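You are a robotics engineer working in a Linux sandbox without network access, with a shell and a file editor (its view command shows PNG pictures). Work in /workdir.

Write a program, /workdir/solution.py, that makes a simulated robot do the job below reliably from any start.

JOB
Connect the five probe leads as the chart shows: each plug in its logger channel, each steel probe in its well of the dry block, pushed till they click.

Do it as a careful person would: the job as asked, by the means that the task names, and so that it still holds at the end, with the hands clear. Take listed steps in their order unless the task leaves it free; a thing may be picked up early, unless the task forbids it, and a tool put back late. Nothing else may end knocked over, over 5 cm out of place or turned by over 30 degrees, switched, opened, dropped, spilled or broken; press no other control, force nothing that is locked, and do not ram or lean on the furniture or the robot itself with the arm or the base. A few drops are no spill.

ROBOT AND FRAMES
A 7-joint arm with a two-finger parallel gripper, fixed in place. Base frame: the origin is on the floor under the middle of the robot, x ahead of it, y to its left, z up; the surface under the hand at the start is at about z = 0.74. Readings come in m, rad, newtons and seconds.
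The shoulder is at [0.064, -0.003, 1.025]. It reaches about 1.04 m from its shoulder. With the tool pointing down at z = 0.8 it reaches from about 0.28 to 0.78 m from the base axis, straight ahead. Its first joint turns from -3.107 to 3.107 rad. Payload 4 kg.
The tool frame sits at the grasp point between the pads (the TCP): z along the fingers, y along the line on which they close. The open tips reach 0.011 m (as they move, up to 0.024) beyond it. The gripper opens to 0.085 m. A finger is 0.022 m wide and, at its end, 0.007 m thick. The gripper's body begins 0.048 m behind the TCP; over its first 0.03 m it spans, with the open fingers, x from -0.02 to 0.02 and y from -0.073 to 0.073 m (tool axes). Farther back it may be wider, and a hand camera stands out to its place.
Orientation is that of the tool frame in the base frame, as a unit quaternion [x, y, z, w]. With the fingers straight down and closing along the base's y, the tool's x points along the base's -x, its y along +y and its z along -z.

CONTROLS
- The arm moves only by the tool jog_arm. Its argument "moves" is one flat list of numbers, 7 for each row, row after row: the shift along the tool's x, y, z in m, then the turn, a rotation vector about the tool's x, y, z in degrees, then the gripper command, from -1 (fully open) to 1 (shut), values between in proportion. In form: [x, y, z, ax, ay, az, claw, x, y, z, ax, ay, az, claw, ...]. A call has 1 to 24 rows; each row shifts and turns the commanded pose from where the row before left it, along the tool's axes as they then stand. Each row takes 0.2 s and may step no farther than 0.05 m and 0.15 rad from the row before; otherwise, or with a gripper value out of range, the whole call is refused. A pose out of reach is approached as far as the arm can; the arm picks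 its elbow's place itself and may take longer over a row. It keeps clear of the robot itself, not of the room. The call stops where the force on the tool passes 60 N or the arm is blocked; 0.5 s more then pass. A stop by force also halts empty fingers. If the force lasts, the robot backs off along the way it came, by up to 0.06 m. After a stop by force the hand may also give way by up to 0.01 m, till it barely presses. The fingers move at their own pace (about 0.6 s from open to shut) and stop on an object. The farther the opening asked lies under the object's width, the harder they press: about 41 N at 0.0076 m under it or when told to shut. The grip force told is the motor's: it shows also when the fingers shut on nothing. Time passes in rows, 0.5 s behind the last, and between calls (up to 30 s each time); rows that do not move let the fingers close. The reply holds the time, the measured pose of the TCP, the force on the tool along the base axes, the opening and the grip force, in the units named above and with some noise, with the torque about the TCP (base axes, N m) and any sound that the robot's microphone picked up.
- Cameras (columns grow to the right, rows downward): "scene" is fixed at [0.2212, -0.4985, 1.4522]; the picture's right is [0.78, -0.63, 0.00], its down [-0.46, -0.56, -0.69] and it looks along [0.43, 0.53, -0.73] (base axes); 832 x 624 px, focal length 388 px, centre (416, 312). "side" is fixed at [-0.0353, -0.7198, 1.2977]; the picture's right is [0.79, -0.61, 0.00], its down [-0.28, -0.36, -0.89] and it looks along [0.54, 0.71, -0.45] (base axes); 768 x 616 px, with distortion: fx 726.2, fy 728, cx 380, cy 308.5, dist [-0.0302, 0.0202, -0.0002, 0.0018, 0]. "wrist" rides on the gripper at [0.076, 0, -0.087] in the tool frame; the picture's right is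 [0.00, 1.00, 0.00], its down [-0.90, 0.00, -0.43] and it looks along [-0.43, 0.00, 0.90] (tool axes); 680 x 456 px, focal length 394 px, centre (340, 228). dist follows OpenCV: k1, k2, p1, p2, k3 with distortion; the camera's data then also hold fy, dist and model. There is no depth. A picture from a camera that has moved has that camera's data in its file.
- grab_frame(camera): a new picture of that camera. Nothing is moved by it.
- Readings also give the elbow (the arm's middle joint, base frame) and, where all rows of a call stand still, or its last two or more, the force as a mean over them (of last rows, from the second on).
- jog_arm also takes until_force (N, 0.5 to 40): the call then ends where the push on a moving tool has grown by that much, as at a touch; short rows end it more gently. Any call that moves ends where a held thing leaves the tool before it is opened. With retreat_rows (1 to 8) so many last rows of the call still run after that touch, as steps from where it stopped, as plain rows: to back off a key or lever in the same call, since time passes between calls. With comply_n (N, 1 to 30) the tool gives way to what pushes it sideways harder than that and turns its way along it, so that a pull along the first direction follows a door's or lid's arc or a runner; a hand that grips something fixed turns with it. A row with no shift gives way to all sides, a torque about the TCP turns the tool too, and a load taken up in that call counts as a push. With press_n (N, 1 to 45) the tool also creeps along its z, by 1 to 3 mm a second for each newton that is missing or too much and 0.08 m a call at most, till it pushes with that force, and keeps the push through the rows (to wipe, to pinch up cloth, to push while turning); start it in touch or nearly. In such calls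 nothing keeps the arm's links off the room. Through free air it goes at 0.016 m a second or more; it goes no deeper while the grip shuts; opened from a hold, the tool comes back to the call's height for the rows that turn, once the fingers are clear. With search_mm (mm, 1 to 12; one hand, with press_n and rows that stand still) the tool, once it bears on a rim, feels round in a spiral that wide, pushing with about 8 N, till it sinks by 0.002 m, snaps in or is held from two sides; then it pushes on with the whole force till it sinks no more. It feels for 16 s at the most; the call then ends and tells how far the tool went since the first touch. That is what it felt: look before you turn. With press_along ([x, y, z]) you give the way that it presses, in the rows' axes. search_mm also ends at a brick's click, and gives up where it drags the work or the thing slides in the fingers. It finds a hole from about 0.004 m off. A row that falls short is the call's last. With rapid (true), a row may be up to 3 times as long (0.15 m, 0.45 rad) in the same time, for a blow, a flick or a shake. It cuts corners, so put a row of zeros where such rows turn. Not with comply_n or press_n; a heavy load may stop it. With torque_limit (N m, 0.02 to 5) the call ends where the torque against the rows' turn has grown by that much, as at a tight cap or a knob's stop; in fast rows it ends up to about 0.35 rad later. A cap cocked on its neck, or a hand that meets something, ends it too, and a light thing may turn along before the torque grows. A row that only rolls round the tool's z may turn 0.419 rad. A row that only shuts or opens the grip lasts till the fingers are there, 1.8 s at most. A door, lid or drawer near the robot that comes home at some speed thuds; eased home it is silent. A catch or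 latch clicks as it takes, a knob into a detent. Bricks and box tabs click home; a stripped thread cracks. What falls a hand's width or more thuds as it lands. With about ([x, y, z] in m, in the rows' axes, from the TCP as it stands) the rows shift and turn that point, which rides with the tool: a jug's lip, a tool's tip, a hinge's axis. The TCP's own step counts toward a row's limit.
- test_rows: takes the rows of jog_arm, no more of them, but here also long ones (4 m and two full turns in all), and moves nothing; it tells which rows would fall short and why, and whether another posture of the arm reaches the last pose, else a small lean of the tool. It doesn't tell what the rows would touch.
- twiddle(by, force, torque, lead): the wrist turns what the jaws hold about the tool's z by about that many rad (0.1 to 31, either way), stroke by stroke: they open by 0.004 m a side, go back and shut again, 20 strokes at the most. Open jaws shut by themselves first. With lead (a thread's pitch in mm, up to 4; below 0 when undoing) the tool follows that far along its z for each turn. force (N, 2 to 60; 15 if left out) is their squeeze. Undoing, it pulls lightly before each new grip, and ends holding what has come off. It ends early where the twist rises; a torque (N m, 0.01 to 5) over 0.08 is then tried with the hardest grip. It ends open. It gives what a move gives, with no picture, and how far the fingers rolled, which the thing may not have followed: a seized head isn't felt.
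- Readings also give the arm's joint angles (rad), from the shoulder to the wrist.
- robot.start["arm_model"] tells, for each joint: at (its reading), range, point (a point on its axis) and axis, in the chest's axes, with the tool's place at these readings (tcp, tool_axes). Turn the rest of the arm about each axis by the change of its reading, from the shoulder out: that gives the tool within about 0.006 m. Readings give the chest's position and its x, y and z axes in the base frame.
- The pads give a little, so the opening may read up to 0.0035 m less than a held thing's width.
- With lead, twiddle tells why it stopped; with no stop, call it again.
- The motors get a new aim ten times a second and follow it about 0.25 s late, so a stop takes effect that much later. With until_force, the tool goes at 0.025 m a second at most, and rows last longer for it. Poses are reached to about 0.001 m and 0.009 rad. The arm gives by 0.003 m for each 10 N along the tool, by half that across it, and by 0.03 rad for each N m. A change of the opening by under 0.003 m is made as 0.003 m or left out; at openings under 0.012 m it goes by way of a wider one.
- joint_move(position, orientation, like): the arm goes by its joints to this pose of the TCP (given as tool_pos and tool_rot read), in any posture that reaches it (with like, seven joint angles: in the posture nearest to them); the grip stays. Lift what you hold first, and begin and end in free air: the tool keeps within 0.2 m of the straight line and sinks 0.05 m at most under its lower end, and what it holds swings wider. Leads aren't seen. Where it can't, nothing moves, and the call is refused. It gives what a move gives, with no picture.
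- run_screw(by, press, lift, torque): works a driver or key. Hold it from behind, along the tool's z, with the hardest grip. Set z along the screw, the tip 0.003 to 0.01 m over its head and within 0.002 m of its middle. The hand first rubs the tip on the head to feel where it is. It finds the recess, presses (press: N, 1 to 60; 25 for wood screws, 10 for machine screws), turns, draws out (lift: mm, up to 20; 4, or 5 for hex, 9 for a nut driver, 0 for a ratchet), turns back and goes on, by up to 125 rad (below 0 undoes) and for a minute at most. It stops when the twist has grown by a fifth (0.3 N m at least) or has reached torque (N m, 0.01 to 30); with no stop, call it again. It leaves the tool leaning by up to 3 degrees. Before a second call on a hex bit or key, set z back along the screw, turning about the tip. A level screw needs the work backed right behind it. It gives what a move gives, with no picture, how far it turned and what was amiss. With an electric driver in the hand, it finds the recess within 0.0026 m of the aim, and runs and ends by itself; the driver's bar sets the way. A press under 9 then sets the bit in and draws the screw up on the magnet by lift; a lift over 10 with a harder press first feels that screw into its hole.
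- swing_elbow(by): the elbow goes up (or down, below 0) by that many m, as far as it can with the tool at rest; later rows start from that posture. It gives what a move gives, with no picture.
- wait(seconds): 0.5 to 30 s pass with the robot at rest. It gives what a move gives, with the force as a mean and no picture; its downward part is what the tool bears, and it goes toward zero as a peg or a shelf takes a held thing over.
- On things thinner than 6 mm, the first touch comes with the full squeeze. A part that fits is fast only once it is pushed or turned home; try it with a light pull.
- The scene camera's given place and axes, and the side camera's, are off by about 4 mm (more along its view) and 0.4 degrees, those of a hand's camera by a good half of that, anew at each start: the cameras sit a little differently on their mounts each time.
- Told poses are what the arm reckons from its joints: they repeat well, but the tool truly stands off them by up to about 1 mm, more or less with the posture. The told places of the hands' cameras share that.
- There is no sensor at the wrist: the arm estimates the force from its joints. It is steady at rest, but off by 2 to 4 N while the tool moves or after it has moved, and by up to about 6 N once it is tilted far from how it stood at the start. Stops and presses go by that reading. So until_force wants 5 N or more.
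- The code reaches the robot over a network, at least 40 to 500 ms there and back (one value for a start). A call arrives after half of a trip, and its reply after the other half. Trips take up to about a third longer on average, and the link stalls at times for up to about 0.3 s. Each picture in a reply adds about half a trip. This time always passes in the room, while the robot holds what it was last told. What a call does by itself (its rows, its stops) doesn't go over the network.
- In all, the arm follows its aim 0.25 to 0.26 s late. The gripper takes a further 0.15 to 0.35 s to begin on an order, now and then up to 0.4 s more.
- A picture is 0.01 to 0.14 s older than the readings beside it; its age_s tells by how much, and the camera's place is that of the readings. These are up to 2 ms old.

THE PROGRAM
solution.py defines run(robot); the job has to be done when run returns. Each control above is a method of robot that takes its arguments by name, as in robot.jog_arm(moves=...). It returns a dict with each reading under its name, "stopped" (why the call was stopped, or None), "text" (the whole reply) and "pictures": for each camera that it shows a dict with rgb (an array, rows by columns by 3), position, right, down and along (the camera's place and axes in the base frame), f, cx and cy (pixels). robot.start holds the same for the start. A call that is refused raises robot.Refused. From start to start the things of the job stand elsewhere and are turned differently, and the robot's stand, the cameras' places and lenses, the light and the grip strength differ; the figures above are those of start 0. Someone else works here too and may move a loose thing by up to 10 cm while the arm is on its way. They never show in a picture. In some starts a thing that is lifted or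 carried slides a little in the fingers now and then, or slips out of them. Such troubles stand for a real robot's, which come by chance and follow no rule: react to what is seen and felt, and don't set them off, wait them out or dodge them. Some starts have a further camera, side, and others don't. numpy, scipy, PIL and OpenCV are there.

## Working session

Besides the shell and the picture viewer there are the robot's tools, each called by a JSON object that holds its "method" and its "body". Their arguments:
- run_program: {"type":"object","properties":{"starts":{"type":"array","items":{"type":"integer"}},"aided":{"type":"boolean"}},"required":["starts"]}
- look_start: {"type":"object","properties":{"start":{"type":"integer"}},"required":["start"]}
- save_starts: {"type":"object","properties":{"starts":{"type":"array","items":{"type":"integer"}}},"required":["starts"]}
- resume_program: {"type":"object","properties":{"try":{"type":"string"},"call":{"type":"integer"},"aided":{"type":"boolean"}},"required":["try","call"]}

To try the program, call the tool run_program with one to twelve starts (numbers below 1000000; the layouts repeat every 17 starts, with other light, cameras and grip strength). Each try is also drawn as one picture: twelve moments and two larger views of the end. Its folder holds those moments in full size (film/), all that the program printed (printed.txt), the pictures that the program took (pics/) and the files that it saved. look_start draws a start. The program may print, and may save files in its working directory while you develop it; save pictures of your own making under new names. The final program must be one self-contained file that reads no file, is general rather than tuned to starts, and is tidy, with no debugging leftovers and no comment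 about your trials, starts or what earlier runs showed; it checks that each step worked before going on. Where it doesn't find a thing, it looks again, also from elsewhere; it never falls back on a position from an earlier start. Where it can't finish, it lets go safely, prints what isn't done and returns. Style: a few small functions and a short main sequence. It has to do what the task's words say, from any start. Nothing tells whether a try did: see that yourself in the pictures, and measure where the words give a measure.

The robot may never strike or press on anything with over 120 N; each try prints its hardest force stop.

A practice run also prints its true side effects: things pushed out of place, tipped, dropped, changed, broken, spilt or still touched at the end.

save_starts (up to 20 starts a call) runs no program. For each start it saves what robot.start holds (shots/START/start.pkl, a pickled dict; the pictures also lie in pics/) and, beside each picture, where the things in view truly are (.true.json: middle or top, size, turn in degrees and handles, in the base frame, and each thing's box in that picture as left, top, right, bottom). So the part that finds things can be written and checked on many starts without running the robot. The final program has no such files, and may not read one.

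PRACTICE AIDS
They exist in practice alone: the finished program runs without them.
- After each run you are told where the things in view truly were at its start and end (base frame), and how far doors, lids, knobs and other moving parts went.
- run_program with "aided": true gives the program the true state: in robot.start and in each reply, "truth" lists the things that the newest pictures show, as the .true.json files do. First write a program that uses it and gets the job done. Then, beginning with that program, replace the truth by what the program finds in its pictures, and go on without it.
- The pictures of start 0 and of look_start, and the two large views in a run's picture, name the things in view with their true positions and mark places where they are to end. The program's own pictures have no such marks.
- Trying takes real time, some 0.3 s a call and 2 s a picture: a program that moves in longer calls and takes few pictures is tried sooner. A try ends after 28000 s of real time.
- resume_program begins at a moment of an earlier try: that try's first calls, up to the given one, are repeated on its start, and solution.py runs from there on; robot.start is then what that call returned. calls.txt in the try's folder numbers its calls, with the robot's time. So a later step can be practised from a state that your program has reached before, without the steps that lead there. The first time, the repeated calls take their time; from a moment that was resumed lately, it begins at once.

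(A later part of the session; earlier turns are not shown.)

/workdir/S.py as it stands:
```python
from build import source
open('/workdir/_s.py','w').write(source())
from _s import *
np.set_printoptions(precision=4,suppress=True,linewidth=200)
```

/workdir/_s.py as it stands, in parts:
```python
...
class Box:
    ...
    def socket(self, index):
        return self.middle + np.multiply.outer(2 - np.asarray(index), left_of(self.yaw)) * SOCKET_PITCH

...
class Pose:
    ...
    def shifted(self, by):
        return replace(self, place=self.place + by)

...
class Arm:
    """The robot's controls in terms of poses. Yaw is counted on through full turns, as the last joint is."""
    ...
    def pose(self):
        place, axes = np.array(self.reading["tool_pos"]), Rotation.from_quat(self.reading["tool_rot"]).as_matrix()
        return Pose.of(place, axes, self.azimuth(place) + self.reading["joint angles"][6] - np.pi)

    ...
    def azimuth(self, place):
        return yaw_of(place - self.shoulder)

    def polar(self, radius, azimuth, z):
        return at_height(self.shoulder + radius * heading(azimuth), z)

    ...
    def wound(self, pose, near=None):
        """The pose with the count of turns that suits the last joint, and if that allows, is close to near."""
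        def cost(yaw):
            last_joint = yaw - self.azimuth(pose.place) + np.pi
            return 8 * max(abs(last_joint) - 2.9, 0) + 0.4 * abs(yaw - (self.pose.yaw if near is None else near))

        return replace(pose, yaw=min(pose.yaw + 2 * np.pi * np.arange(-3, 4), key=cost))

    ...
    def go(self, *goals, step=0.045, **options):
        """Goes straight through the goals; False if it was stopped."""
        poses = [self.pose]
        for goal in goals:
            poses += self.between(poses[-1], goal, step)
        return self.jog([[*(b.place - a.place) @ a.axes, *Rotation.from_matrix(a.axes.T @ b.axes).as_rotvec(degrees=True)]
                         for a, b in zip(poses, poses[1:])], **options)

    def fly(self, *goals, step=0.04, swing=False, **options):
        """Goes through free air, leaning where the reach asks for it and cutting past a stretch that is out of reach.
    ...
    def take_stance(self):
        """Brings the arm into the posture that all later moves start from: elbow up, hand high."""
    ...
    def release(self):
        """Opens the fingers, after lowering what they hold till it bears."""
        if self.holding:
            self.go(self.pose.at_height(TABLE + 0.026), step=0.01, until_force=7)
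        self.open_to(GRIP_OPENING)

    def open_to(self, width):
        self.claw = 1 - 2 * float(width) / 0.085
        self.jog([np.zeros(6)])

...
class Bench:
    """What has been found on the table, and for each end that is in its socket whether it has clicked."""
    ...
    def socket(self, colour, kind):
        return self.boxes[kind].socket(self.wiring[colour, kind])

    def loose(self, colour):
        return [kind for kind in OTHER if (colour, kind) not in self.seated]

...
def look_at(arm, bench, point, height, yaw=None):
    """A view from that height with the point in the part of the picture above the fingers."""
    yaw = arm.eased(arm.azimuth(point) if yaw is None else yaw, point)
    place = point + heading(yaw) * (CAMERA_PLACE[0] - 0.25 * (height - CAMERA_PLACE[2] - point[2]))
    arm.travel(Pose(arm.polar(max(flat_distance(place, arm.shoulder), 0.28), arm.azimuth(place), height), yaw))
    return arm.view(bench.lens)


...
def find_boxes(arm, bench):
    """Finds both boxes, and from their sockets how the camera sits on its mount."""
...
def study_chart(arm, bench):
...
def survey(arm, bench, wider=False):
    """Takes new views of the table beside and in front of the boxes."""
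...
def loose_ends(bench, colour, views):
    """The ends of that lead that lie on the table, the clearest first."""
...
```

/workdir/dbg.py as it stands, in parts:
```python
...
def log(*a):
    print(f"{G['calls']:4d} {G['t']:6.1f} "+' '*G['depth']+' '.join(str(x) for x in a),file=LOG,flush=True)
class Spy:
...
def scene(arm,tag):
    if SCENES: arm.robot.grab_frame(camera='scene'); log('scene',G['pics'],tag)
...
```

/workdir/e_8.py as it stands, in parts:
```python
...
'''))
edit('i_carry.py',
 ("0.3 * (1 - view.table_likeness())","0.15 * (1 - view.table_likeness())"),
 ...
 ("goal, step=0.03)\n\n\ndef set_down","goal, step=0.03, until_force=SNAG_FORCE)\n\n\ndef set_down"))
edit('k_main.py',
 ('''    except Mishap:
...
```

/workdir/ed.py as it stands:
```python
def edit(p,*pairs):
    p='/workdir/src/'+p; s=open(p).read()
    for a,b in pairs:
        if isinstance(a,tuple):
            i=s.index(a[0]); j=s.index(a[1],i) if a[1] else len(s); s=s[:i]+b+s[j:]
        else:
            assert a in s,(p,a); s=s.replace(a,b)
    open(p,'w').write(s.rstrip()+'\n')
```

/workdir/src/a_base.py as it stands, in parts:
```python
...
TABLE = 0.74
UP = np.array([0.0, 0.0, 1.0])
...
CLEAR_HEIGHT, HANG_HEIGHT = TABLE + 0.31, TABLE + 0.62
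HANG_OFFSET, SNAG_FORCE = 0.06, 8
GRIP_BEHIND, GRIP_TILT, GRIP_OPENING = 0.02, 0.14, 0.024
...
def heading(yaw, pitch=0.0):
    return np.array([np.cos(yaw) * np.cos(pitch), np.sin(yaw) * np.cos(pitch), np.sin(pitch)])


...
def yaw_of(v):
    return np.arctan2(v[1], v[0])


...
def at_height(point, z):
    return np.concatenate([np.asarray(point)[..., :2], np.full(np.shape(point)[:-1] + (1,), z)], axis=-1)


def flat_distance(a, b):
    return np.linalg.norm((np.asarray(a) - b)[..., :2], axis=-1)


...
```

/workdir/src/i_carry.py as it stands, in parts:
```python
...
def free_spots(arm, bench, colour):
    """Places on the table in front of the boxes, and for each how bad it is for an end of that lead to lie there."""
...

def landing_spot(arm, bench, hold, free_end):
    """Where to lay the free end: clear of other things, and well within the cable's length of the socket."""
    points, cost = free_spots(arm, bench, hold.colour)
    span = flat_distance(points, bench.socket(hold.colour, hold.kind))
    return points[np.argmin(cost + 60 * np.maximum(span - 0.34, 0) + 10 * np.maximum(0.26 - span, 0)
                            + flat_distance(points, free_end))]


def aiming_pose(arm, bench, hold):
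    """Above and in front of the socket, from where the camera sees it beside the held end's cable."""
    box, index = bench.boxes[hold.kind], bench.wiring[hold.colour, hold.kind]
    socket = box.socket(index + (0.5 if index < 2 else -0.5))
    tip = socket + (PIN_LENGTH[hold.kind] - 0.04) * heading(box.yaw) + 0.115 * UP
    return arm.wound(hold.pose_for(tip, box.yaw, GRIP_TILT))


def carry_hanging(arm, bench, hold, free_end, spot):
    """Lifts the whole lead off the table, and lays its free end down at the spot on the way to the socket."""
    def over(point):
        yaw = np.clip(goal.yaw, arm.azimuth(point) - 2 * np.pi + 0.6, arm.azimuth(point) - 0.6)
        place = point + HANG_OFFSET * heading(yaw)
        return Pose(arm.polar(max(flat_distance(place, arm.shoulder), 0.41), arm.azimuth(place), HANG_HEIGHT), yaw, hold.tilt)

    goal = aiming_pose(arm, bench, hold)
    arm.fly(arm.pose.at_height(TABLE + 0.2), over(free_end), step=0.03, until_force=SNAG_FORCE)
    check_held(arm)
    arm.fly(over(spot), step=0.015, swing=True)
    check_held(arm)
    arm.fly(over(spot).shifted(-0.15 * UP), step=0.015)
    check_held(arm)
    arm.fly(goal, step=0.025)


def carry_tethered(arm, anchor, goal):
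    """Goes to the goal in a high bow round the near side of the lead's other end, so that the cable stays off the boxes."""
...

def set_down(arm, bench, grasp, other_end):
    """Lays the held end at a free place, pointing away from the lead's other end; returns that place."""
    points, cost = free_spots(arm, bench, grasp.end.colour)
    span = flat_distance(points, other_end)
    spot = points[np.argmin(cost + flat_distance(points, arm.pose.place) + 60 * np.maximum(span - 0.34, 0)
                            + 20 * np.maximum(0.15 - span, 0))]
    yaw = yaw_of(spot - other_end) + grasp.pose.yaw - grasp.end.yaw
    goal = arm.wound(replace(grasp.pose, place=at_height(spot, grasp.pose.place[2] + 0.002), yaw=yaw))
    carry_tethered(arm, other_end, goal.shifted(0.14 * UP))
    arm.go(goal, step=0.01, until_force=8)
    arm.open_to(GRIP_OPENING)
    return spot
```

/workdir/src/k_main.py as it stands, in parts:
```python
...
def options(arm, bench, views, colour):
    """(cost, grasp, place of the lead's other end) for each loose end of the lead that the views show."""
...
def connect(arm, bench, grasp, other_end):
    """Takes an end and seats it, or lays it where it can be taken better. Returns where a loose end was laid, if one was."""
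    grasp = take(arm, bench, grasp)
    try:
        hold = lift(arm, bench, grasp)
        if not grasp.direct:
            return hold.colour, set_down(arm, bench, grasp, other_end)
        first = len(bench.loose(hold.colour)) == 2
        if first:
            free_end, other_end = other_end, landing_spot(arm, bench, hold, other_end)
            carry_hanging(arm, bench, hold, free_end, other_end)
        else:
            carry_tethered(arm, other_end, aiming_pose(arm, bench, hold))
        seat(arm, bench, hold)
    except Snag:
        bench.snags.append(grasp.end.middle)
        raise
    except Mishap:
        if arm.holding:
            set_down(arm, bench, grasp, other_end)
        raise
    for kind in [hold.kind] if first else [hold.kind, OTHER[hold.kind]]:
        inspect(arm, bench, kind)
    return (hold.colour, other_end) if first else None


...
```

{"method": "run_program", "body": {"starts": [23,21,30,26], "aided": true}}

```text
start 23: the program ran to its end; ended at 569 s after 229 calls; force stops 0; side effects: none; picture: runs/028_start23/film.png
truly, at the start (base frame, m): red lead middle [0.349, 0.428, 0.743]; red plug middle [0.272, 0.346, 0.747], turned -63.0 degrees; red probe middle [0.277, 0.303, 0.747], turned -63.0 degrees; yellow lead middle [0.704, 0.061, 0.743]; yellow plug middle [0.595, -0.012, 0.747], turned -48.0 degrees; yellow probe middle [0.61, -0.052, 0.747], turned -48.0 degrees; green lead middle [0.355, 0.631, 0.744]; green plug middle [0.222, 0.628, 0.747], turned -82.0 degrees; green probe middle [0.218, 0.588, 0.747], turned -78.0 degrees; blue lead middle [0.914, 0.072, 0.743]; blue plug middle [0.788, 0.036, 0.747], turned -65.0 degrees; blue probe middle [0.791, -0.007, 0.747], turned -65.0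 degrees; white lead middle [0.312, 0.547, 0.743]; white plug middle [0.204, 0.472, 0.747], turned -44.0 degrees; white probe middle [0.222, 0.433, 0.747], turned -44.0 degrees; probe logger middle [0.455, 0.364, 0.783], turned -44.0 degrees
truly, at the end (base frame, m): red lead middle [0.355, 0.186, 0.757]; red plug middle [0.352, 0.372, 0.781], turned -42.0 degrees; red probe middle [0.516, 0.121, 0.782], turned 126.0 degrees; yellow lead middle [0.538, 0.104, 0.808]; yellow plug middle [0.566, -0.009, 0.75], turned 130.0 degrees; yellow probe middle [0.37, 0.22, 0.747], turned -121.0 degrees; green lead middle [0.172, 0.637, 0.743]; green plug middle [0.104, 0.494, 0.748], turned -19.0 degrees; green probe middle [0.226, 0.515, 0.748], turned -8.0 degrees; blue lead middle [0.655, 0.003, 0.758]; blue plug middle [0.783, 0.035, 0.748], turned 112.0 degrees; blue probe middle [0.675, -0.129, 0.747], turned -9.0 degrees; white lead middle [0.272, 0.57, 0.745]; white plug middle [0.14, 0.515, 0.748], turned -70.0 degrees; white probe middle [0.223, 0.431, 0.748], turned -39.0 degrees; dry block middle [0.557, 0.151, 0.791], turned -54.0 degrees

start 21: the program ran to its end; ended at 553 s after 244 calls; force stops 0; side effects: none; picture: runs/028_start21/film.png
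truly, at the start (base frame, m): red lead middle [0.494, 0.196, 0.743]; red plug middle [0.363, 0.193, 0.747], turned -80.0 degrees; red probe middle [0.355, 0.151, 0.747], turned -80.0 degrees; yellow lead middle [0.502, -0.364, 0.743]; yellow plug middle [0.371, -0.357, 0.747], turned -84.0 degrees; yellow probe middle [0.36, -0.399, 0.747], turned -84.0 degrees; green lead middle [0.602, 0.412, 0.743]; green plug middle [0.471, 0.405, 0.747], turned -78.0 degrees; green probe middle [0.464, 0.363, 0.747], turned -78.0 degrees; blue lead middle [0.656, -0.466, 0.743]; blue plug middle [0.528, -0.44, 0.747], turned -93.0 degrees; blue probe middle [0.511, -0.48, 0.747], turned -93.0 degrees; white lead middle [0.456, 0.345, 0.743]; white plug middle [0.33, 0.31, 0.747], turned -66.0 degrees; white probe middle [0.333, 0.268, 0.747], turned -66.0 degrees; probe logger middle [0.511, 0.057, 0.783], turned -83.0 degrees
truly, at the end (base frame, m): red lead middle [0.352, -0.026, 0.773]; red plug middle [0.436, 0.128, 0.782], turned -80.0 degrees; red probe middle [0.434, -0.177, 0.782], turned 85.0 degrees; yellow lead middle [0.269, -0.408, 0.661]; yellow plug middle [0.25, -0.387, 0.452], turned -38.0 degrees; yellow probe middle [0.4, -0.527, 0.747], turned -121.0 degrees; green lead middle [0.532, 0.306, 0.745]; green plug middle [0.46, 0.419, 0.748], turned 30.0 degrees; green probe middle [0.401, 0.243, 0.748], turned 122.0 degrees; blue lead middle [0.494, -0.433, 0.743]; blue plug middle [0.353, -0.427, 0.748], turned -87.0 degrees; blue probe middle [0.368, -0.492, 0.75], turned -74.0 degrees; white lead middle [0.297, 0.273, 0.681]; white plug middle [0.258, 0.271, 0.484], turned -1.0 degrees; white probe middle [0.485, 0.257, 0.747], turned 72.0 degrees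; dry block middle [0.484, -0.181, 0.791], turned -94.0 degrees

start 30: the program ran to its end; ended at 672 s after 259 calls; force stops 0; side effects: none; picture: runs/028_start30/film.png
truly, at the start (base frame, m): red lead middle [0.473, 0.13, 0.743]; red plug middle [0.349, 0.092, 0.747], turned -65.0 degrees; red probe middle [0.352, 0.049, 0.747], turned -65.0 degrees; yellow lead middle [0.457, -0.282, 0.812]; yellow plug middle [0.379, -0.28, 0.747], turned -79.0 degrees; yellow probe middle [0.372, -0.322, 0.747], turned -79.0 degrees; green lead middle [0.487, 0.33, 0.743]; green plug middle [0.359, 0.355, 0.747], turned -92.0 degrees; green probe middle [0.342, 0.316, 0.747], turned -92.0 degrees; blue lead middle [0.48, -0.4, 0.743]; blue plug middle [0.351, -0.38, 0.747], turned -90.0 degrees; blue probe middle [0.336, -0.42, 0.747], turned -90.0 degrees; white lead middle [0.472, 0.197, 0.743]; white plug middle [0.366, 0.218, 0.747], turned -125.0 degrees; white probe middle [0.331, 0.194, 0.747], turned -125.0 degrees; dry block middle [0.513, -0.229, 0.791], turned -81.0 degrees
truly, at the end (base frame, m): red lead middle [0.39, -0.086, 0.806]; red plug middle [0.36, -0.284, 0.749], turned 15.0 degrees; red probe middle [0.359, 0.032, 0.747], turned 116.0 degrees; yellow lead middle [0.31, -0.071, 0.76]; yellow plug middle [0.416, 0.032, 0.781], turned 100.0 degrees; yellow probe middle [0.45, -0.158, 0.782], turned -80.0 degrees; green lead middle [0.402, 0.205, 0.746]; green plug middle [0.512, 0.313, 0.748], turned 151.0 degrees; green probe middle [0.294, 0.345, 0.748], turned -152.0 degrees; blue lead middle [0.272, -0.442, 0.663]; blue plug middle [0.251, -0.423, 0.456], turned -31.0 degrees; blue probe middle [0.416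, -0.544, 0.748], turned -114.0 degrees; white lead middle [0.343, 0.195, 0.75]; white plug middle [0.48, 0.245, 0.75], turned 102.0 degrees; white probe middle [0.341, 0.156, 0.748], turned -26.0 degrees; dry block middle [0.513, -0.229, 0.791], turned -81.0 degrees

start 26: the program ran to its end; ended at 685 s after 255 calls; force stops 0; side effects: none; picture: runs/028_start26/film.png
truly, at the start (base frame, m): red lead middle [0.212, 0.52, 0.743]; red plug middle [0.183, 0.397, 0.747], turned -12.0 degrees; red probe middle [0.219, 0.374, 0.747], turned -12.0 degrees; yellow lead middle [0.582, 0.214, 0.743]; yellow plug middle [0.467, 0.146, 0.747], turned -32.0 degrees; yellow probe middle [0.493, 0.112, 0.747], turned -32.0 degrees; green lead middle [0.12, 0.722, 0.743]; green plug middle [0.035, 0.623, 0.747], turned -32.0 degrees; green probe middle [0.061, 0.589, 0.747], turned -32.0 degrees; blue lead middle [0.761, 0.224, 0.743]; blue plug middle [0.676, 0.125, 0.747], turned -32.0 degrees; blue probe middle [0.702, 0.091, 0.747], turned -32.0 degrees; white lead middle [0.317, 0.744, 0.743]; white plug middle [0.194, 0.702, 0.747], turned -62.0 degrees; white probe middle [0.199, 0.659, 0.747], turned -62.0 degrees; dry block middle [0.502, 0.305, 0.791], turned -54.0 degrees
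truly, at the end (base frame, m): red lead middle [0.298, 0.331, 0.775]; red plug middle [0.248, 0.498, 0.782], turned -43.0 degrees; red probe middle [0.462, 0.275, 0.782], turned 126.0 degrees; yellow lead middle [0.51, 0.175, 0.792]; yellow plug middle [0.446, 0.081, 0.748], turned 18.0 degrees; yellow probe middle [0.616, 0.062, 0.748], turned 50.0 degrees; green lead middle [-0.001, 0.533, 0.665]; green plug middle [-0.028, 0.527, 0.461], turned 14.0 degrees; green probe middle [0.175, 0.571, 0.748], turned -72.0 degrees; blue lead middle [0.645, 0.127, 0.744]; blue plug middle [0.69, 0.022, 0.748], turned 43.0 degrees; blue probe middle [0.635, -0.018, 0.747], turned -16.0 degrees; white lead middle [0.258, 0.641, 0.746]; white plug middle [0.136, 0.716, 0.748], turned -105.0 degrees; white probe middle [0.129, 0.534, 0.749], turned -49.0 degrees; dry block middle [0.502, 0.305, 0.791], turned -54.0 degrees
```

```bash
cd /workdir; for D in runs/028_*; do echo == $D; grep -E "take ->|set_down|carry_tethered|SHALLOW|GUARD|cable |!!|box moved|thud|pop|find_front" $D/log.txt | sed -E 's/ +/ /g; s/set_down \[ G.*//' | grep -v "^ *[0-9]* [0-9.]* $" | cut -c1-150 | tail -22;  awk '/ cable /{f=1} f&&/ \. /' $D/log.txt | sed -E 's/ +/ /g' | cut -c1-170; done
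```

```text
== runs/028_start21
 51 90.8 take -> G(E(red [0.3689 0.1514] y3.29 q2217) P([0.3774 0.1488 0.7662] y-2.99 t0.14 r-0.00) direct=True c3.13)
 106 196.2 take -> G(E(red [ 0.3884 -0.4668] y5.12 q2021) P([ 0.3848 -0.4599 0.7667] y-1.16 t0.15 r-0.00) direct=True c0.00)
 112 202.0 carry_tethered [ [ 0.4322 -0.1762 0.782 ] P([0.3912 0.1024 0.9169] y0.12 t0.14 r0.00)]
 158 297.6 take -> G(E(yellow [ 0.3732 -0.3981] y3.25 q1881) P([ 0.3779 -0.3972 0.7674] y-3.03 t-0.00 r-0.01) direct=False c4.45)
 164 303.5 carry_tethered [ [ 0.3701 -0.3575 0.747 ] P([ 0.3951 -0.5044 0.9094] y-1.40 t-0.00 r-0.01)]
 168 344.4 set_down -> [ 0.3951 -0.5044 0.74 ]
 168 344.4 SHALLOW done ('yellow', array([ 0.3951, -0.5044, 0.74 ])) 0.0244
 176 362.8 take -> G(E(green [0.4788 0.3636] y3.36 q2069) P([0.4844 0.362 0.7682] y-2.92 t-0.01 r-0.01) direct=False c4.95)
 182 368.6 carry_tethered [ [0.4717 0.4037 0.747 ] P([0.4306 0.2465 0.9102] y-1.83 t-0.01 r-0.01)]
 185 393.5 set_down -> [0.4306 0.2465 0.74 ]
 185 393.5 SHALLOW done ('green', array([0.4306, 0.2465, 0.74 ])) 0.0244
 195 413.8 take -> G(E(blue [ 0.5234 -0.4811] y3.09 q2054) P([ 0.528 -0.4811 0.7675] y-3.18 t0.00 r0.00) direct=False c4.45)
 201 419.8 carry_tethered [ [ 0.527 -0.4415 0.747 ] P([ 0.3847 -0.4846 0.9095] y-2.84 t0.00 r0.00)]
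 204 449.8 set_down -> [ 0.3847 -0.4846 0.74 ]
 204 449.8 SHALLOW done ('blue', array([ 0.3847, -0.4846, 0.74 ])) 0.024
 215 470.9 take -> G(E(white [0.3465 0.271 ] y3.59 q1868) P([0.3515 0.2734 0.7682] y-2.69 t-0.00 r0.00) direct=False c4.45)
 221 476.8 carry_tethered [ [0.3317 0.3088 0.747 ] P([0.4704 0.2572 0.9102] y-0.35 t-0.00 r0.00)]
 222 490.3 . jog_arm [0.2658, 0.1573, 0.9762] [-1.3, 0.9, -0.7] ['heard: thud']
 226 511.7 set_down -> [0.4704 0.2572 0.74 ]
 226 511.7 SHALLOW done ('white', array([0.4704, 0.2572, 0.74 ])) 0.0244
 236 538.5 cable 0.002
 237 543.7 GUARD the arm did not get through (stopped in row 5: the force on the tool changed by as much as was asked; the commanded pose now lies on 
 237 543.7 . [ -2.6 -1.6 101.9] F [ 1.7 -0.3 -3.3] M [-0.06 -0.04 -0.04] op 0.002 {'until_force': 8} ["stopped in row 5: the force on the tool changed by as much as was a
== runs/028_start23
 37 78.1 find_front_edge -> [[0.3387 0.1148 0.74 ] 0.7871]
 45 103.7 take -> G(E(red [0.2901 0.3099] y3.62 q1855) P([0.2984 0.3109 0.7663] y-2.67 t0.14 r-0.00) direct=True c4.94)
 93 208.7 take -> G(E(red [0.3549 0.2649] y2.17 q1999) P([0.3588 0.2585 0.7668] y-4.11 t0.14 r-0.00) direct=True c0.00)
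 99 216.8 carry_tethered [ [0.5166 0.1209 0.782 ] P([0.3334 0.3258 0.9167] y-5.49 t0.14 r0.00)]
 144 312.3 take -> G(E(yellow [ 0.6214 -0.0417] y3.87 q1769) P([ 0.6249 -0.0375 0.7689] y-2.41 t-0.01 r0.00) direct=False c4.45)
 150 320.4 carry_tethered [ [ 0.5954 -0.0114 0.747 ] P([0.3618 0.2251 0.9109] y-3.93 t-0.01 r0.00)]
 154 357.9 set_down -> [0.3618 0.2251 0.74 ]
 154 357.9 SHALLOW done ('yellow', array([0.3618, 0.2251, 0.74 ])) 0.0243
 164 379.6 take -> G(E(green [0.222 0.6282] y3.28 q1815) P([0.2265 0.6319 0.7686] y-3.00 t-0.01 r0.00) direct=False c5.21)
 170 387.7 carry_tethered [ [0.2322 0.5909 0.747 ] P([0.111 0.4973 0.9106] y-2.48 t-0.01 r0.00)]
 173 415.0 set_down -> [0.111 0.4973 0.74 ]
 173 415.0 SHALLOW done ('green', array([0.111 , 0.4973, 0.74 ])) 0.0243
 184 442.6 take -> G(E(blue [0.8051 0.0002] y3.59 q2692) P([0.8067 0.0005 0.7697] y-5.84 t0.14 r0.00) direct=False c5.00)
 190 450.7 carry_tethered [ [0.7886 0.0366 0.747 ] P([ 0.6794 -0.1084 0.9117] y-5.36 t0.14 r0.00)]
 193 480.9 set_down -> [ 0.6794 -0.1084 0.74 ]
 193 480.9 SHALLOW done ('blue', array([ 0.6794, -0.1084, 0.74 ])) 0.0243
 202 503.6 take -> G(E(white [0.204 0.4711] y3.97 q1805) P([0.2079 0.4748 0.7705] y-2.31 t-0.00 r-0.00) direct=False c4.45)
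 208 511.7 carry_tethered [ [0.2337 0.4446 0.747 ] P([0.1336 0.517 0.9125] y-3.76 t-0.00 r-0.00)]
 211 532.6 set_down -> [0.1336 0.517 0.74 ]
 211 532.6 SHALLOW done ('white', array([0.1336, 0.517 , 0.74 ])) 0.0243
 219 551.7 cable 0.0021
 221 555.6 GUARD the held lead has caught on something
 220 554.5 . [ 1.8 -1. 36.4] F [ 1.8 -2.5 -1.4] M [ 0.19 -0.09 -0.05] op 0.0021 {'until_force': 8} ["stopped in row 2: the force on the tool changed by as much as was ask
 221 555.6 . [-1.6 0.2 2. ] F [ 0.3 -0.8 3. ] M [ 0.16 -0.05 0.06] op 0.0021 {} []
== runs/028_start26
 66 163.6 take -> G(E(red [0.1515 0.5671] y1.99 q2268) P([0.1542 0.5603 0.7662] y-4.30 t0.13 r0.00) direct=True c0.00)
 120 288.6 take -> G(E(red [0.5868 0.0472] y6.00 q2231) P([0.5794 0.0494 0.7665] y-0.29 t0.14 r-0.00) direct=True c0.00)
 126 296.7 carry_tethered [ [0.461 0.2753 0.782 ] P([0.2297 0.4549 0.9164] y0.80 t0.14 r0.00)]
 170 414.7 take -> G(E(yellow [0.5007 0.126 ] y4.16 q1990) P([0.5035 0.1304 0.7682] y-5.26 t0.01 r0.00) direct=False c4.45)
 176 422.8 carry_tethered [ [0.467 0.1469 0.747 ] P([0.6025 0.0752 0.9102] y-3.63 t0.01 r0.00)]
 180 461.9 set_down -> [0.6025 0.0752 0.74 ]
 180 461.9 SHALLOW done ('yellow', array([0.6025, 0.0752, 0.74 ])) 0.0244
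 190 485.1 take -> G(E(green [0.0682 0.6003] y4.16 q1948) P([0.074 0.6027 0.7683] y-2.12 t-0.01 r0.00) direct=False c4.80)
 196 493.0 carry_tethered [ [0.0349 0.6229 0.747 ] P([0.1554 0.5743 0.9103] y-0.38 t-0.01 r0.00)]
 199 513.2 set_down -> [0.1554 0.5743 0.74 ]
 199 513.2 SHALLOW done ('green', array([0.1554, 0.5743, 0.74 ])) 0.0244
 210 537.3 take -> G(E(blue [0.7093 0.1035] y4.16 q1952) P([0.712 0.1081 0.7679] y-2.13 t-0.00 r-0.00) direct=False c4.45)
 216 545.3 carry_tethered [ [0.6758 0.1252 0.747 ] P([0.6399 0.0017 0.9099] y-1.86 t-0.00 r-0.00)]
 219 577.5 set_down -> [0.6399 0.0017 0.74 ]
 219 577.5 SHALLOW done ('blue', array([0.6399, 0.0017, 0.74 ])) 0.0244
 227 599.4 take -> G(E(white [0.211 0.6665] y3.60 q1709) P([0.2146 0.6691 0.7678] y-2.69 t0.01 r-0.00) direct=False c4.45)
 233 607.5 carry_tethered [ [0.1941 0.7033 0.747 ] P([0.1469 0.5536 0.9098] y-1.88 t0.01 r-0.00)]
 236 632.6 set_down -> [0.1469 0.5536 0.74 ]
 236 632.6 SHALLOW done ('white', array([0.1469, 0.5536, 0.74 ])) 0.0244
 245 662.7 cable 0.0024
 247 670.9 GUARD the held lead has caught on something
 252 678.3 box moved plug [-0.2 -3.3] 1.52
 246 669.0 . [-16. -7.2 111. ] F [ 3.2 0.8 -2. ] M [-0.16 0.07 -0.08] op 0.0024 {'until_force': 8} ["stopped in row 6: the force on the tool changed by as much as was ask
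 247 670.9 . [-1.2 -1.2 -1.1] F [0.4 1.9 1.2] M [-0.29 0.12 -0.01] op 0.0024 {} []
== runs/028_start30
 58 156.0 set_down -> [ 0.3989 -0.5 0.74 ]
 72 186.9 take -> G(E(yellow [ 0.4016 -0.5103] y5.30 q2575) P([ 0.3975 -0.5043 0.766 ] y-0.98 t0.14 r0.00) direct=True c0.00)
 115 279.1 take -> G(E(yellow [ 0.3339 -0.175 ] y0.06 q3334) P([ 0.3259 -0.1754 0.7668] y-6.22 t0.14 r0.01) direct=True c0.00)
 121 285.6 carry_tethered [ [0.4319 0.0335 0.782 ] P([ 0.3919 -0.1887 0.9168] y-6.12 t0.14 r0.00)]
 173 372.4 take -> G(E(red [0.3482 0.0914] y3.57 q1707) P([0.3522 0.0961 0.7676] y-2.71 t0.00 r-0.00) direct=False c5.46)
 179 379.0 carry_tethered [ [0.367 0.0566 0.747 ] P([ 0.3558 -0.2823 0.9096] y-1.60 t0.00 r-0.00)]
 183 411.3 set_down -> [ 0.3558 -0.2823 0.74 ]
 183 411.3 SHALLOW done ('red', array([ 0.3558, -0.2823, 0.74 ])) 0.0245
 191 429.6 take -> G(E(green [0.3579 0.3555] y3.10 q1692) P([0.3633 0.3583 0.7679] y-3.19 t-0.00 r-0.00) direct=False c6.12)
 197 436.0 carry_tethered [ [0.3584 0.3162 0.747 ] P([0.5113 0.3279 0.9099] y0.07 t-0.00 r-0.00)]
 202 480.1 set_down -> [0.5113 0.3279 0.74 ]
 202 480.1 SHALLOW done ('green', array([0.5113, 0.3279, 0.74 ])) 0.0245
 210 499.8 take -> G(E(blue [ 0.3501 -0.4216] y3.04 q1724) P([ 0.3554 -0.4219 0.7689] y-3.24 t-0.00 r-0.00) direct=False c4.50)
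 216 506.3 carry_tethered [ [ 0.353 -0.3884 0.747 ] P([ 0.4025 -0.5288 0.9109] y-1.23 t-0.00 r-0.00)]
 219 542.4 . jog_arm [0.4019, -0.5284, 0.9097] [-0.4, 0.1, -0.9] ['heard: thud']
 221 549.9 set_down -> [ 0.4025 -0.5288 0.74 ]
 221 549.9 SHALLOW done ('blue', array([ 0.4025, -0.5288, 0.74 ])) 0.0245
 229 570.3 take -> G(E(white [0.3655 0.22 ] y2.49 q1520) P([0.3698 0.2176 0.7683] y-3.79 t0.00 r0.00) direct=False c4.45)
 235 576.7 carry_tethered [ [0.3452 0.1872 0.747 ] P([0.4801 0.244 0.9103] y0.40 t0.00 r0.00)]
 241 617.4 set_down -> [0.4801 0.244 0.74 ]
 241 617.4 SHALLOW done ('white', array([0.4801, 0.244 , 0.74 ])) 0.0245
 251 646.6 cable 0.0
 252 662.3 . [-235. -87. 249.4] F [0.9 0.4 1.1] M [-0.07 -0. 0.1 ] op 0.0 {'until_force': 8} []
 255 666.9 . SWIVEL [0.794, 0.328, 1.077, 1.819, -0.316, 1.185, -2.375] [0.4358, -0.006, 0.9906]
```

View /workdir/runs/028_start21/film.png

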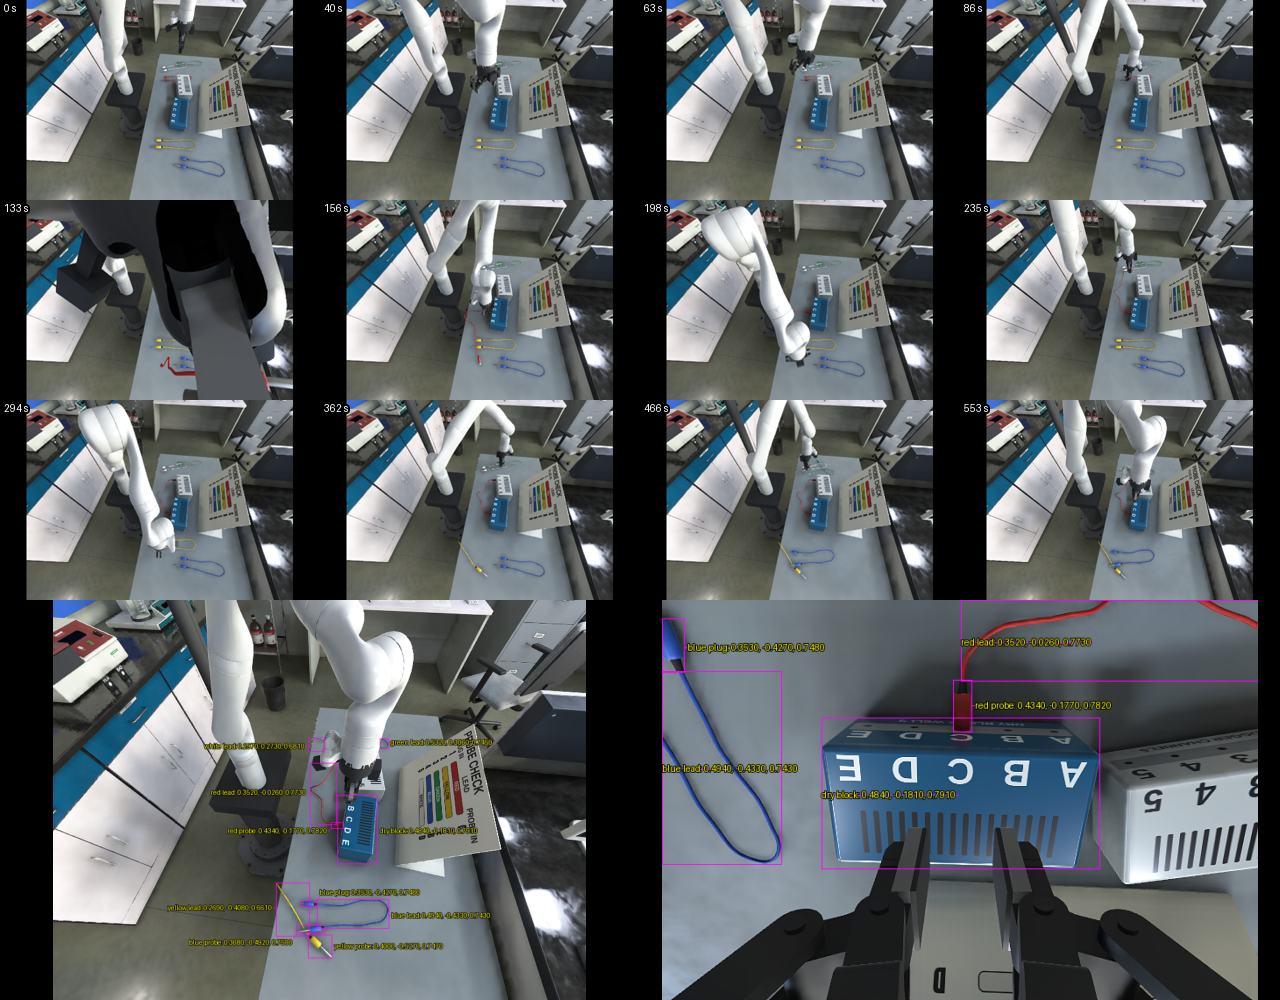

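```bash
cd /workdir && python3 - <<'E'
import glob,re
n=0
for D in sorted(glob.glob('runs/0[12][3478]_start*')):
    try: L=open(D+'/log.txt').read().split('\n')
    except Exception: continue
    if D[5:8] in('013','014','028'): continue
    n+=1; t0=None; ph=''; k=0; out=[]
    for l in L:
        m=re.match(r' *(\d+) +([\d.]+) +(.*)',l)
        if not m: continue
        t=float(m.group(2)); s=m.group(3)
        if s.startswith('take ->') or s.startswith('pick_up ['): t0=t; k+=1; col=re.search(r'E\((\w+)',s); col=col and col.group(1)
        for p in('lift [','pick_up [','carry_hanging','carry_tethered','seat [','set_down ['):
            if s.startswith(p): ph=p.strip(' [')
        if s.startswith('. jog_arm') and 'left the tool' in s:
            out.append(f"#{k} {col} {ph} +{t-t0:.0f}s z={float(re.search(r'\[(.*?)\]',s).group(1).split(',')[2])-0.74:.2f}"+(' thud' if 'thud' in s else ''))
    if out: print(D[5:],'; '.join(out))
print(n)
E
for D in runs/024_start*; do python3 t_land.py $D | head -1; done
```

```text
018_start13 #2 blue carry_tethered +3s z=0.14
018_start3 #11 blue carry_tethered +60s z=0.16; #12 blue carry_hanging +8s z=0.52 thud; #14 blue carry_hanging +7s z=0.38 thud; #15 blue carry_hanging +8s z=0.47 thud; #17 blue carry_hanging +8s z=0.45 thud; #18 blue carry_hanging +9s z=0.53 thud; #20 blue carry_hanging +8s z=0.43 thud; #21 blue carry_hanging +9s z=0.55 thud
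018_start6 #11 blue carry_tethered +37s z=0.15
023_start3 #7 yellow carry_tethered +3s z=0.19
023_start9 #8 blue carry_tethered +4s z=0.16
024_start25 #4 green lift +4s z=0.09
024_start29 #7 blue lift +4s z=0.09
027_start28 #4 red lift +4s z=0.09; #6 red carry_tethered +3s z=0.25 thud
46
runs/024_start17 edge at [0.14, 0.15, 0.17] r 0.37
runs/024_start18 edge at [0.2, 0.21, 0.23] r 0.5
runs/024_start19 edge at [0.22, 0.18, 0.14] r 0.4
runs/024_start20 edge at [0.2, 0.16, 0.12] r 0.5
runs/024_start21 edge at [0.17, 0.18, 0.19] r 0.39
runs/024_start22 edge at [0.22, 0.2, 0.19] r 0.42
runs/024_start23 edge at [0.19, 0.17, 0.15] r 0.47
runs/024_start24 edge at [0.12, 0.17, 0.22] r 0.44
runs/024_start25 edge at [0.19, 0.15, 0.11] r 0.44
runs/024_start26 edge at [0.19, 0.16, 0.14] r 0.49
runs/024_start27 edge at [0.22, 0.18, 0.14] r 0.39
runs/024_start29 edge at [0.16, 0.16, 0.16] r 0.49
```

```bash
cd /workdir && cat > e_9.py <<'E'
from ed import edit
edit('i_carry.py',
 (('def landing_spot','def aiming_pose'),'''def landing_spot(arm, bench, colour, near, other_end=None):
    """Where to lay an end: clear of other things, and so far from the other end that the cable keeps a little slack."""
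    points, cost = free_spots(arm, bench, colour)
    if other_end is not None:
        span = flat_distance(points, other_end)
        cost += 60 * np.maximum(span - 0.34, 0) + 10 * np.maximum(0.26 - span, 0)
    return points[np.argmin(cost + flat_distance(points, near))]


'''),
 (('def carry_hanging','    arm.fly(arm.pose.at_height(TABLE + 0.2)'),'''def carry_hanging(arm, free_end, spot, goal, turn=0.0):
    """Lifts the whole lead off the table, and lays its free end down at the spot on the way to the goal."""
    def over(point):
        yaw = np.clip(goal.yaw, arm.azimuth(point) - 2 * np.pi + 0.6, arm.azimuth(point) - 0.6)
        place = point + HANG_OFFSET * heading(yaw + turn)
        return replace(goal, place=arm.polar(max(flat_distance(place, arm.shoulder), 0.41), arm.azimuth(place), HANG_HEIGHT), yaw=yaw)

'''),
 (('def set_down',None),'''def set_down(arm, bench, grasp, other_end):
    """Lays the held end at a free place, pointing away from the lead's other end; returns that place."""
    colour, turn = grasp.end.colour, grasp.end.yaw - grasp.pose.yaw
    tethered = len(bench.loose(colour)) == 1
    spot = landing_spot(arm, bench, colour, arm.pose.place, other_end if tethered else None)
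    anchor = other_end if tethered else landing_spot(arm, bench, colour, other_end, spot)
    goal = arm.wound(replace(grasp.pose, place=at_height(spot, grasp.pose.place[2] + 0.002), yaw=yaw_of(spot - anchor) - turn))
    if tethered:
        carry_tethered(arm, anchor, goal.shifted(0.14 * UP))
    else:
        carry_hanging(arm, other_end, anchor, goal.shifted(0.14 * UP), turn)
    arm.go(goal, step=0.01, until_force=8)
    arm.open_to(GRIP_OPENING)
    return spot
'''))
edit('k_main.py',
 ('''            free_end, other_end = other_end, landing_spot(arm, bench, hold, other_end)
            carry_hanging(arm, bench, hold, free_end, other_end)
''','''            free_end, other_end = other_end, landing_spot(arm, bench, hold.colour, other_end, bench.socket(hold.colour, hold.kind))
            carry_hanging(arm, free_end, other_end, aiming_pose(arm, bench, hold))
'''))
E
python3 e_9.py; cat > exp/setdown.py <<'E'
def run(robot):
    robot=Spy(robot); arm,bench=Arm(robot),Bench()
    arm.take_stance(); find_boxes(arm,bench); study_chart(arm,bench)
    for colour in ('white','yellow','green','blue'):
        survey(arm,bench)
        bench.snags=[e.middle for e in loose_ends(bench,colour,bench.views)]*2
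        opts=options(arm,bench,bench.views,colour)
        if not opts: continue
        _,grasp,other=min(opts,key=lambda o:o[0])
        try:
            r=connect(arm,bench,grasp,other); bench.snags=[]
            o=options(arm,bench,[look_at(arm,bench,r[1],TABLE+0.27)],colour); scene(arm,'after')
            log('SHALLOW done',[(k,np.round(t['centre'],3)) for k,t in G['truth'].items() if k in(colour+' plug',colour+' probe')])
        except Mishap as m: log('SHALLOW failed',m); arm.release()
    arm.take_stance()
E
python3 build.py dbg.py exp/setdown.py && python3 -c "import solution"
```

```text
(no output)
```

{"method": "run_program", "body": {"starts": [21,30,26,25], "aided": true}}

```text
start 21: the program ran to its end; ended at 395 s after 185 calls; force stops 0; side effects: tp blue lead plug on the floor; tp blue lead probe on the floor; picture: runs/029_start21/film.png
truly, at the start (base frame, m): red lead middle [0.494, 0.196, 0.743]; red plug middle [0.363, 0.193, 0.747], turned -80.0 degrees; red probe middle [0.355, 0.151, 0.747], turned -80.0 degrees; yellow lead middle [0.502, -0.364, 0.743]; yellow plug middle [0.371, -0.357, 0.747], turned -84.0 degrees; yellow probe middle [0.36, -0.399, 0.747], turned -84.0 degrees; green lead middle [0.602, 0.412, 0.743]; green plug middle [0.471, 0.405, 0.747], turned -78.0 degrees; green probe middle [0.464, 0.363, 0.747], turned -78.0 degrees; blue lead middle [0.656, -0.466, 0.743]; blue plug middle [0.528, -0.44, 0.747], turned -93.0 degrees; blue probe middle [0.511, -0.48, 0.747], turned -93.0 degrees; white lead middle [0.456, 0.345, 0.743]; white plug middle [0.33, 0.31, 0.747], turned -66.0 degrees; white probe middle [0.333, 0.268, 0.747], turned -66.0 degrees; probe logger middle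 [0.511, 0.057, 0.783], turned -83.0 degrees
truly, at the end (base frame, m): red lead middle [0.494, 0.196, 0.743]; red plug middle [0.363, 0.193, 0.748], turned -80.0 degrees; red probe middle [0.355, 0.151, 0.747], turned -80.0 degrees; yellow lead middle [0.44, -0.321, 0.781]; yellow plug middle [0.416, -0.387, 0.748], turned 16.0 degrees; yellow probe middle [0.409, -0.472, 0.747], turned 7.0 degrees; green lead middle [0.456, 0.296, 0.752]; green plug middle [0.595, 0.326, 0.748], turned -86.0 degrees; green probe middle [0.359, 0.387, 0.747], turned 75.0 degrees; blue lead middle [0.138, -0.51, 0.007]; blue plug middle [0.151, -0.407, 0.008], turned -18.0 degrees; blue probe middle [0.059, -0.381, 0.008], turned 52.0 degrees; white lead middle [0.371, 0.235, 0.746]; white plug middle [0.449, 0.063, 0.748], turned 21.0 degrees; white probe middle [0.457, 0.418, 0.747], turned 155.0 degrees; dry block middle [0.484, -0.181, 0.791], turned -94.0 degrees

start 30: the program ran to its end; ended at 420 s after 177 calls; force stops 0; side effects: none; picture: runs/029_start30/film.png
truly, at the start (base frame, m): red lead middle [0.473, 0.13, 0.743]; red plug middle [0.349, 0.092, 0.747], turned -65.0 degrees; red probe middle [0.352, 0.049, 0.747], turned -65.0 degrees; yellow lead middle [0.457, -0.282, 0.812]; yellow plug middle [0.379, -0.28, 0.747], turned -79.0 degrees; yellow probe middle [0.372, -0.322, 0.747], turned -79.0 degrees; green lead middle [0.487, 0.33, 0.743]; green plug middle [0.359, 0.355, 0.747], turned -92.0 degrees; green probe middle [0.342, 0.316, 0.747], turned -92.0 degrees; blue lead middle [0.48, -0.4, 0.743]; blue plug middle [0.351, -0.38, 0.747], turned -90.0 degrees; blue probe middle [0.336, -0.42, 0.747], turned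 -90.0 degrees; white lead middle [0.472, 0.197, 0.743]; white plug middle [0.366, 0.218, 0.747], turned -125.0 degrees; white probe middle [0.331, 0.194, 0.747], turned -125.0 degrees; dry block middle [0.513, -0.229, 0.791], turned -81.0 degrees
truly, at the end (base frame, m): red lead middle [0.473, 0.13, 0.743]; red plug middle [0.349, 0.092, 0.748], turned -65.0 degrees; red probe middle [0.352, 0.049, 0.747], turned -65.0 degrees; yellow lead middle [0.424, -0.361, 0.755]; yellow plug middle [0.32, -0.241, 0.748], turned 175.0 degrees; yellow probe middle [0.402, -0.531, 0.748], turned -36.0 degrees; green lead middle [0.532, 0.355, 0.744]; green plug middle [0.395, 0.315, 0.749], turned -81.0 degrees; green probe middle [0.498, 0.203, 0.748], turned -25.0 degrees; blue lead middle [0.388, -0.29, 0.75]; blue plug middle [0.276, -0.169, 0.748], turned -120.0 degrees; blue probe middle [0.33, -0.465, 0.748], turned 4.0 degrees; white lead middle [0.408, 0.006, 0.784]; white plug middle [0.477, -0.165, 0.85], turned -11.0 degrees; white probe middle [0.396, 0.227, 0.747], turned 157.0 degrees; dry block middle [0.513, -0.229, 0.791], turned -81.0 degrees

start 26: the program ran to its end; ended at 495 s after 179 calls; force stops 0; side effects: none; picture: runs/029_start26/film.png
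truly, at the start (base frame, m): red lead middle [0.212, 0.52, 0.743]; red plug middle [0.183, 0.397, 0.747], turned -12.0 degrees; red probe middle [0.219, 0.374, 0.747], turned -12.0 degrees; yellow lead middle [0.582, 0.214, 0.743]; yellow plug middle [0.467, 0.146, 0.747], turned -32.0 degrees; yellow probe middle [0.493, 0.112, 0.747], turned -32.0 degrees; green lead middle [0.12, 0.722, 0.743]; green plug middle [0.035, 0.623, 0.747], turned -32.0 degrees; green probe middle [0.061, 0.589, 0.747], turned -32.0 degrees; blue lead middle [0.761, 0.224, 0.743]; blue plug middle [0.676, 0.125, 0.747], turned -32.0 degrees; blue probe middle [0.702, 0.091, 0.747], turned -32.0 degrees; white lead middle [0.317, 0.744, 0.743]; white plug middle [0.194, 0.702, 0.747], turned -62.0 degrees; white probe middle [0.199, 0.659, 0.747], turned -62.0 degrees; dry block middle [0.502, 0.305, 0.791], turned -54.0 degrees
truly, at the end (base frame, m): red lead middle [0.212, 0.52, 0.743]; red plug middle [0.183, 0.397, 0.747], turned -12.0 degrees; red probe middle [0.219, 0.374, 0.747], turned -12.0 degrees; yellow lead middle [0.603, 0.157, 0.755]; yellow plug middle [0.65, -0.005, 0.751], turned 22.0 degrees; yellow probe middle [0.664, 0.132, 0.747], turned 163.0 degrees; green lead middle [0.145, 0.431, 0.745]; green plug middle [0.302, 0.372, 0.748], turned 50.0 degrees; green probe middle [0.093, 0.6, 0.748], turned -156.0 degrees; blue lead middle [0.121, 0.569, 0.745]; blue plug middle [0.127, 0.71, 0.748], turned -177.0 degrees; blue probe middle [-0.002, 0.629, 0.748], turned -87.0 degrees; white lead middle [0.453, 0.115, 0.745]; white plug middle [0.37, 0.244, 0.748], turned -140.0 degrees; white probe middle [0.598, 0.058, 0.748], turned 42.0 degrees; probe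 logger middle [0.352, 0.494, 0.783], turned -44.0 degrees

start 25: the program ran to its end; ended at 457 s after 180 calls; force stops 0; side effects: tp yellow lead plug on the floor; tp yellow lead probe on the floor; picture: runs/029_start25/film.png
truly, at the start (base frame, m): red lead middle [0.318, 0.445, 0.744]; red plug middle [0.223, 0.366, 0.747], turned -56.0 degrees; red probe middle [0.233, 0.324, 0.747], turned -56.0 degrees; yellow lead middle [0.779, 0.13, 0.743]; yellow plug middle [0.669, 0.059, 0.747], turned -49.0 degrees; yellow probe middle [0.684, 0.019, 0.747], turned -49.0 degrees; green lead middle [0.289, 0.706, 0.743]; green plug middle [0.175, 0.643, 0.747], turned -52.0 degrees; green probe middle [0.188, 0.602, 0.747], turned -52.0 degrees; blue lead middle [0.737, 0.017, 0.743]; blue plug middle [0.655, -0.087, 0.747], turned -7.0 degrees; blue probe middle [0.693, -0.107, 0.747], turned -7.0 degrees; white lead middle [0.325, 0.524, 0.743]; white plug middle [0.196, 0.5, 0.747], turned -70.0 degrees; white probe middle [0.195, 0.457, 0.747], turned -70.0 degrees; probe logger middle [0.398, 0.334, 0.783], turned -38.0 degrees
truly, at the end (base frame, m): red lead middle [0.316, 0.446, 0.743]; red plug middle [0.22, 0.368, 0.748], turned -57.0 degrees; red probe middle [0.233, 0.324, 0.748], turned -54.0 degrees; yellow lead middle [0.475, -0.116, 0.007]; yellow plug middle [0.407, -0.163, 0.008], turned 82.0 degrees; yellow probe middle [0.356, -0.221, 0.008], turned 156.0 degrees; green lead middle [0.263, 0.396, 0.782]; green plug middle [0.241, 0.556, 0.747], turned 177.0 degrees; green probe middle [0.143, 0.419, 0.748], turned -138.0 degrees; blue lead middle [0.555, 0.097, 0.815]; blue plug middle [0.41, 0.156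, 0.754], turned -65.0 degrees; blue probe middle [0.644, -0.044, 0.747], turned 52.0 degrees; white lead middle [0.074, 0.546, 0.744]; white plug middle [0.178, 0.462, 0.747], turned 62.0 degrees; white probe middle [0.192, 0.484, 0.747], turned 37.0 degrees; dry block middle [0.57, 0.164, 0.791], turned -67.0 degrees
```

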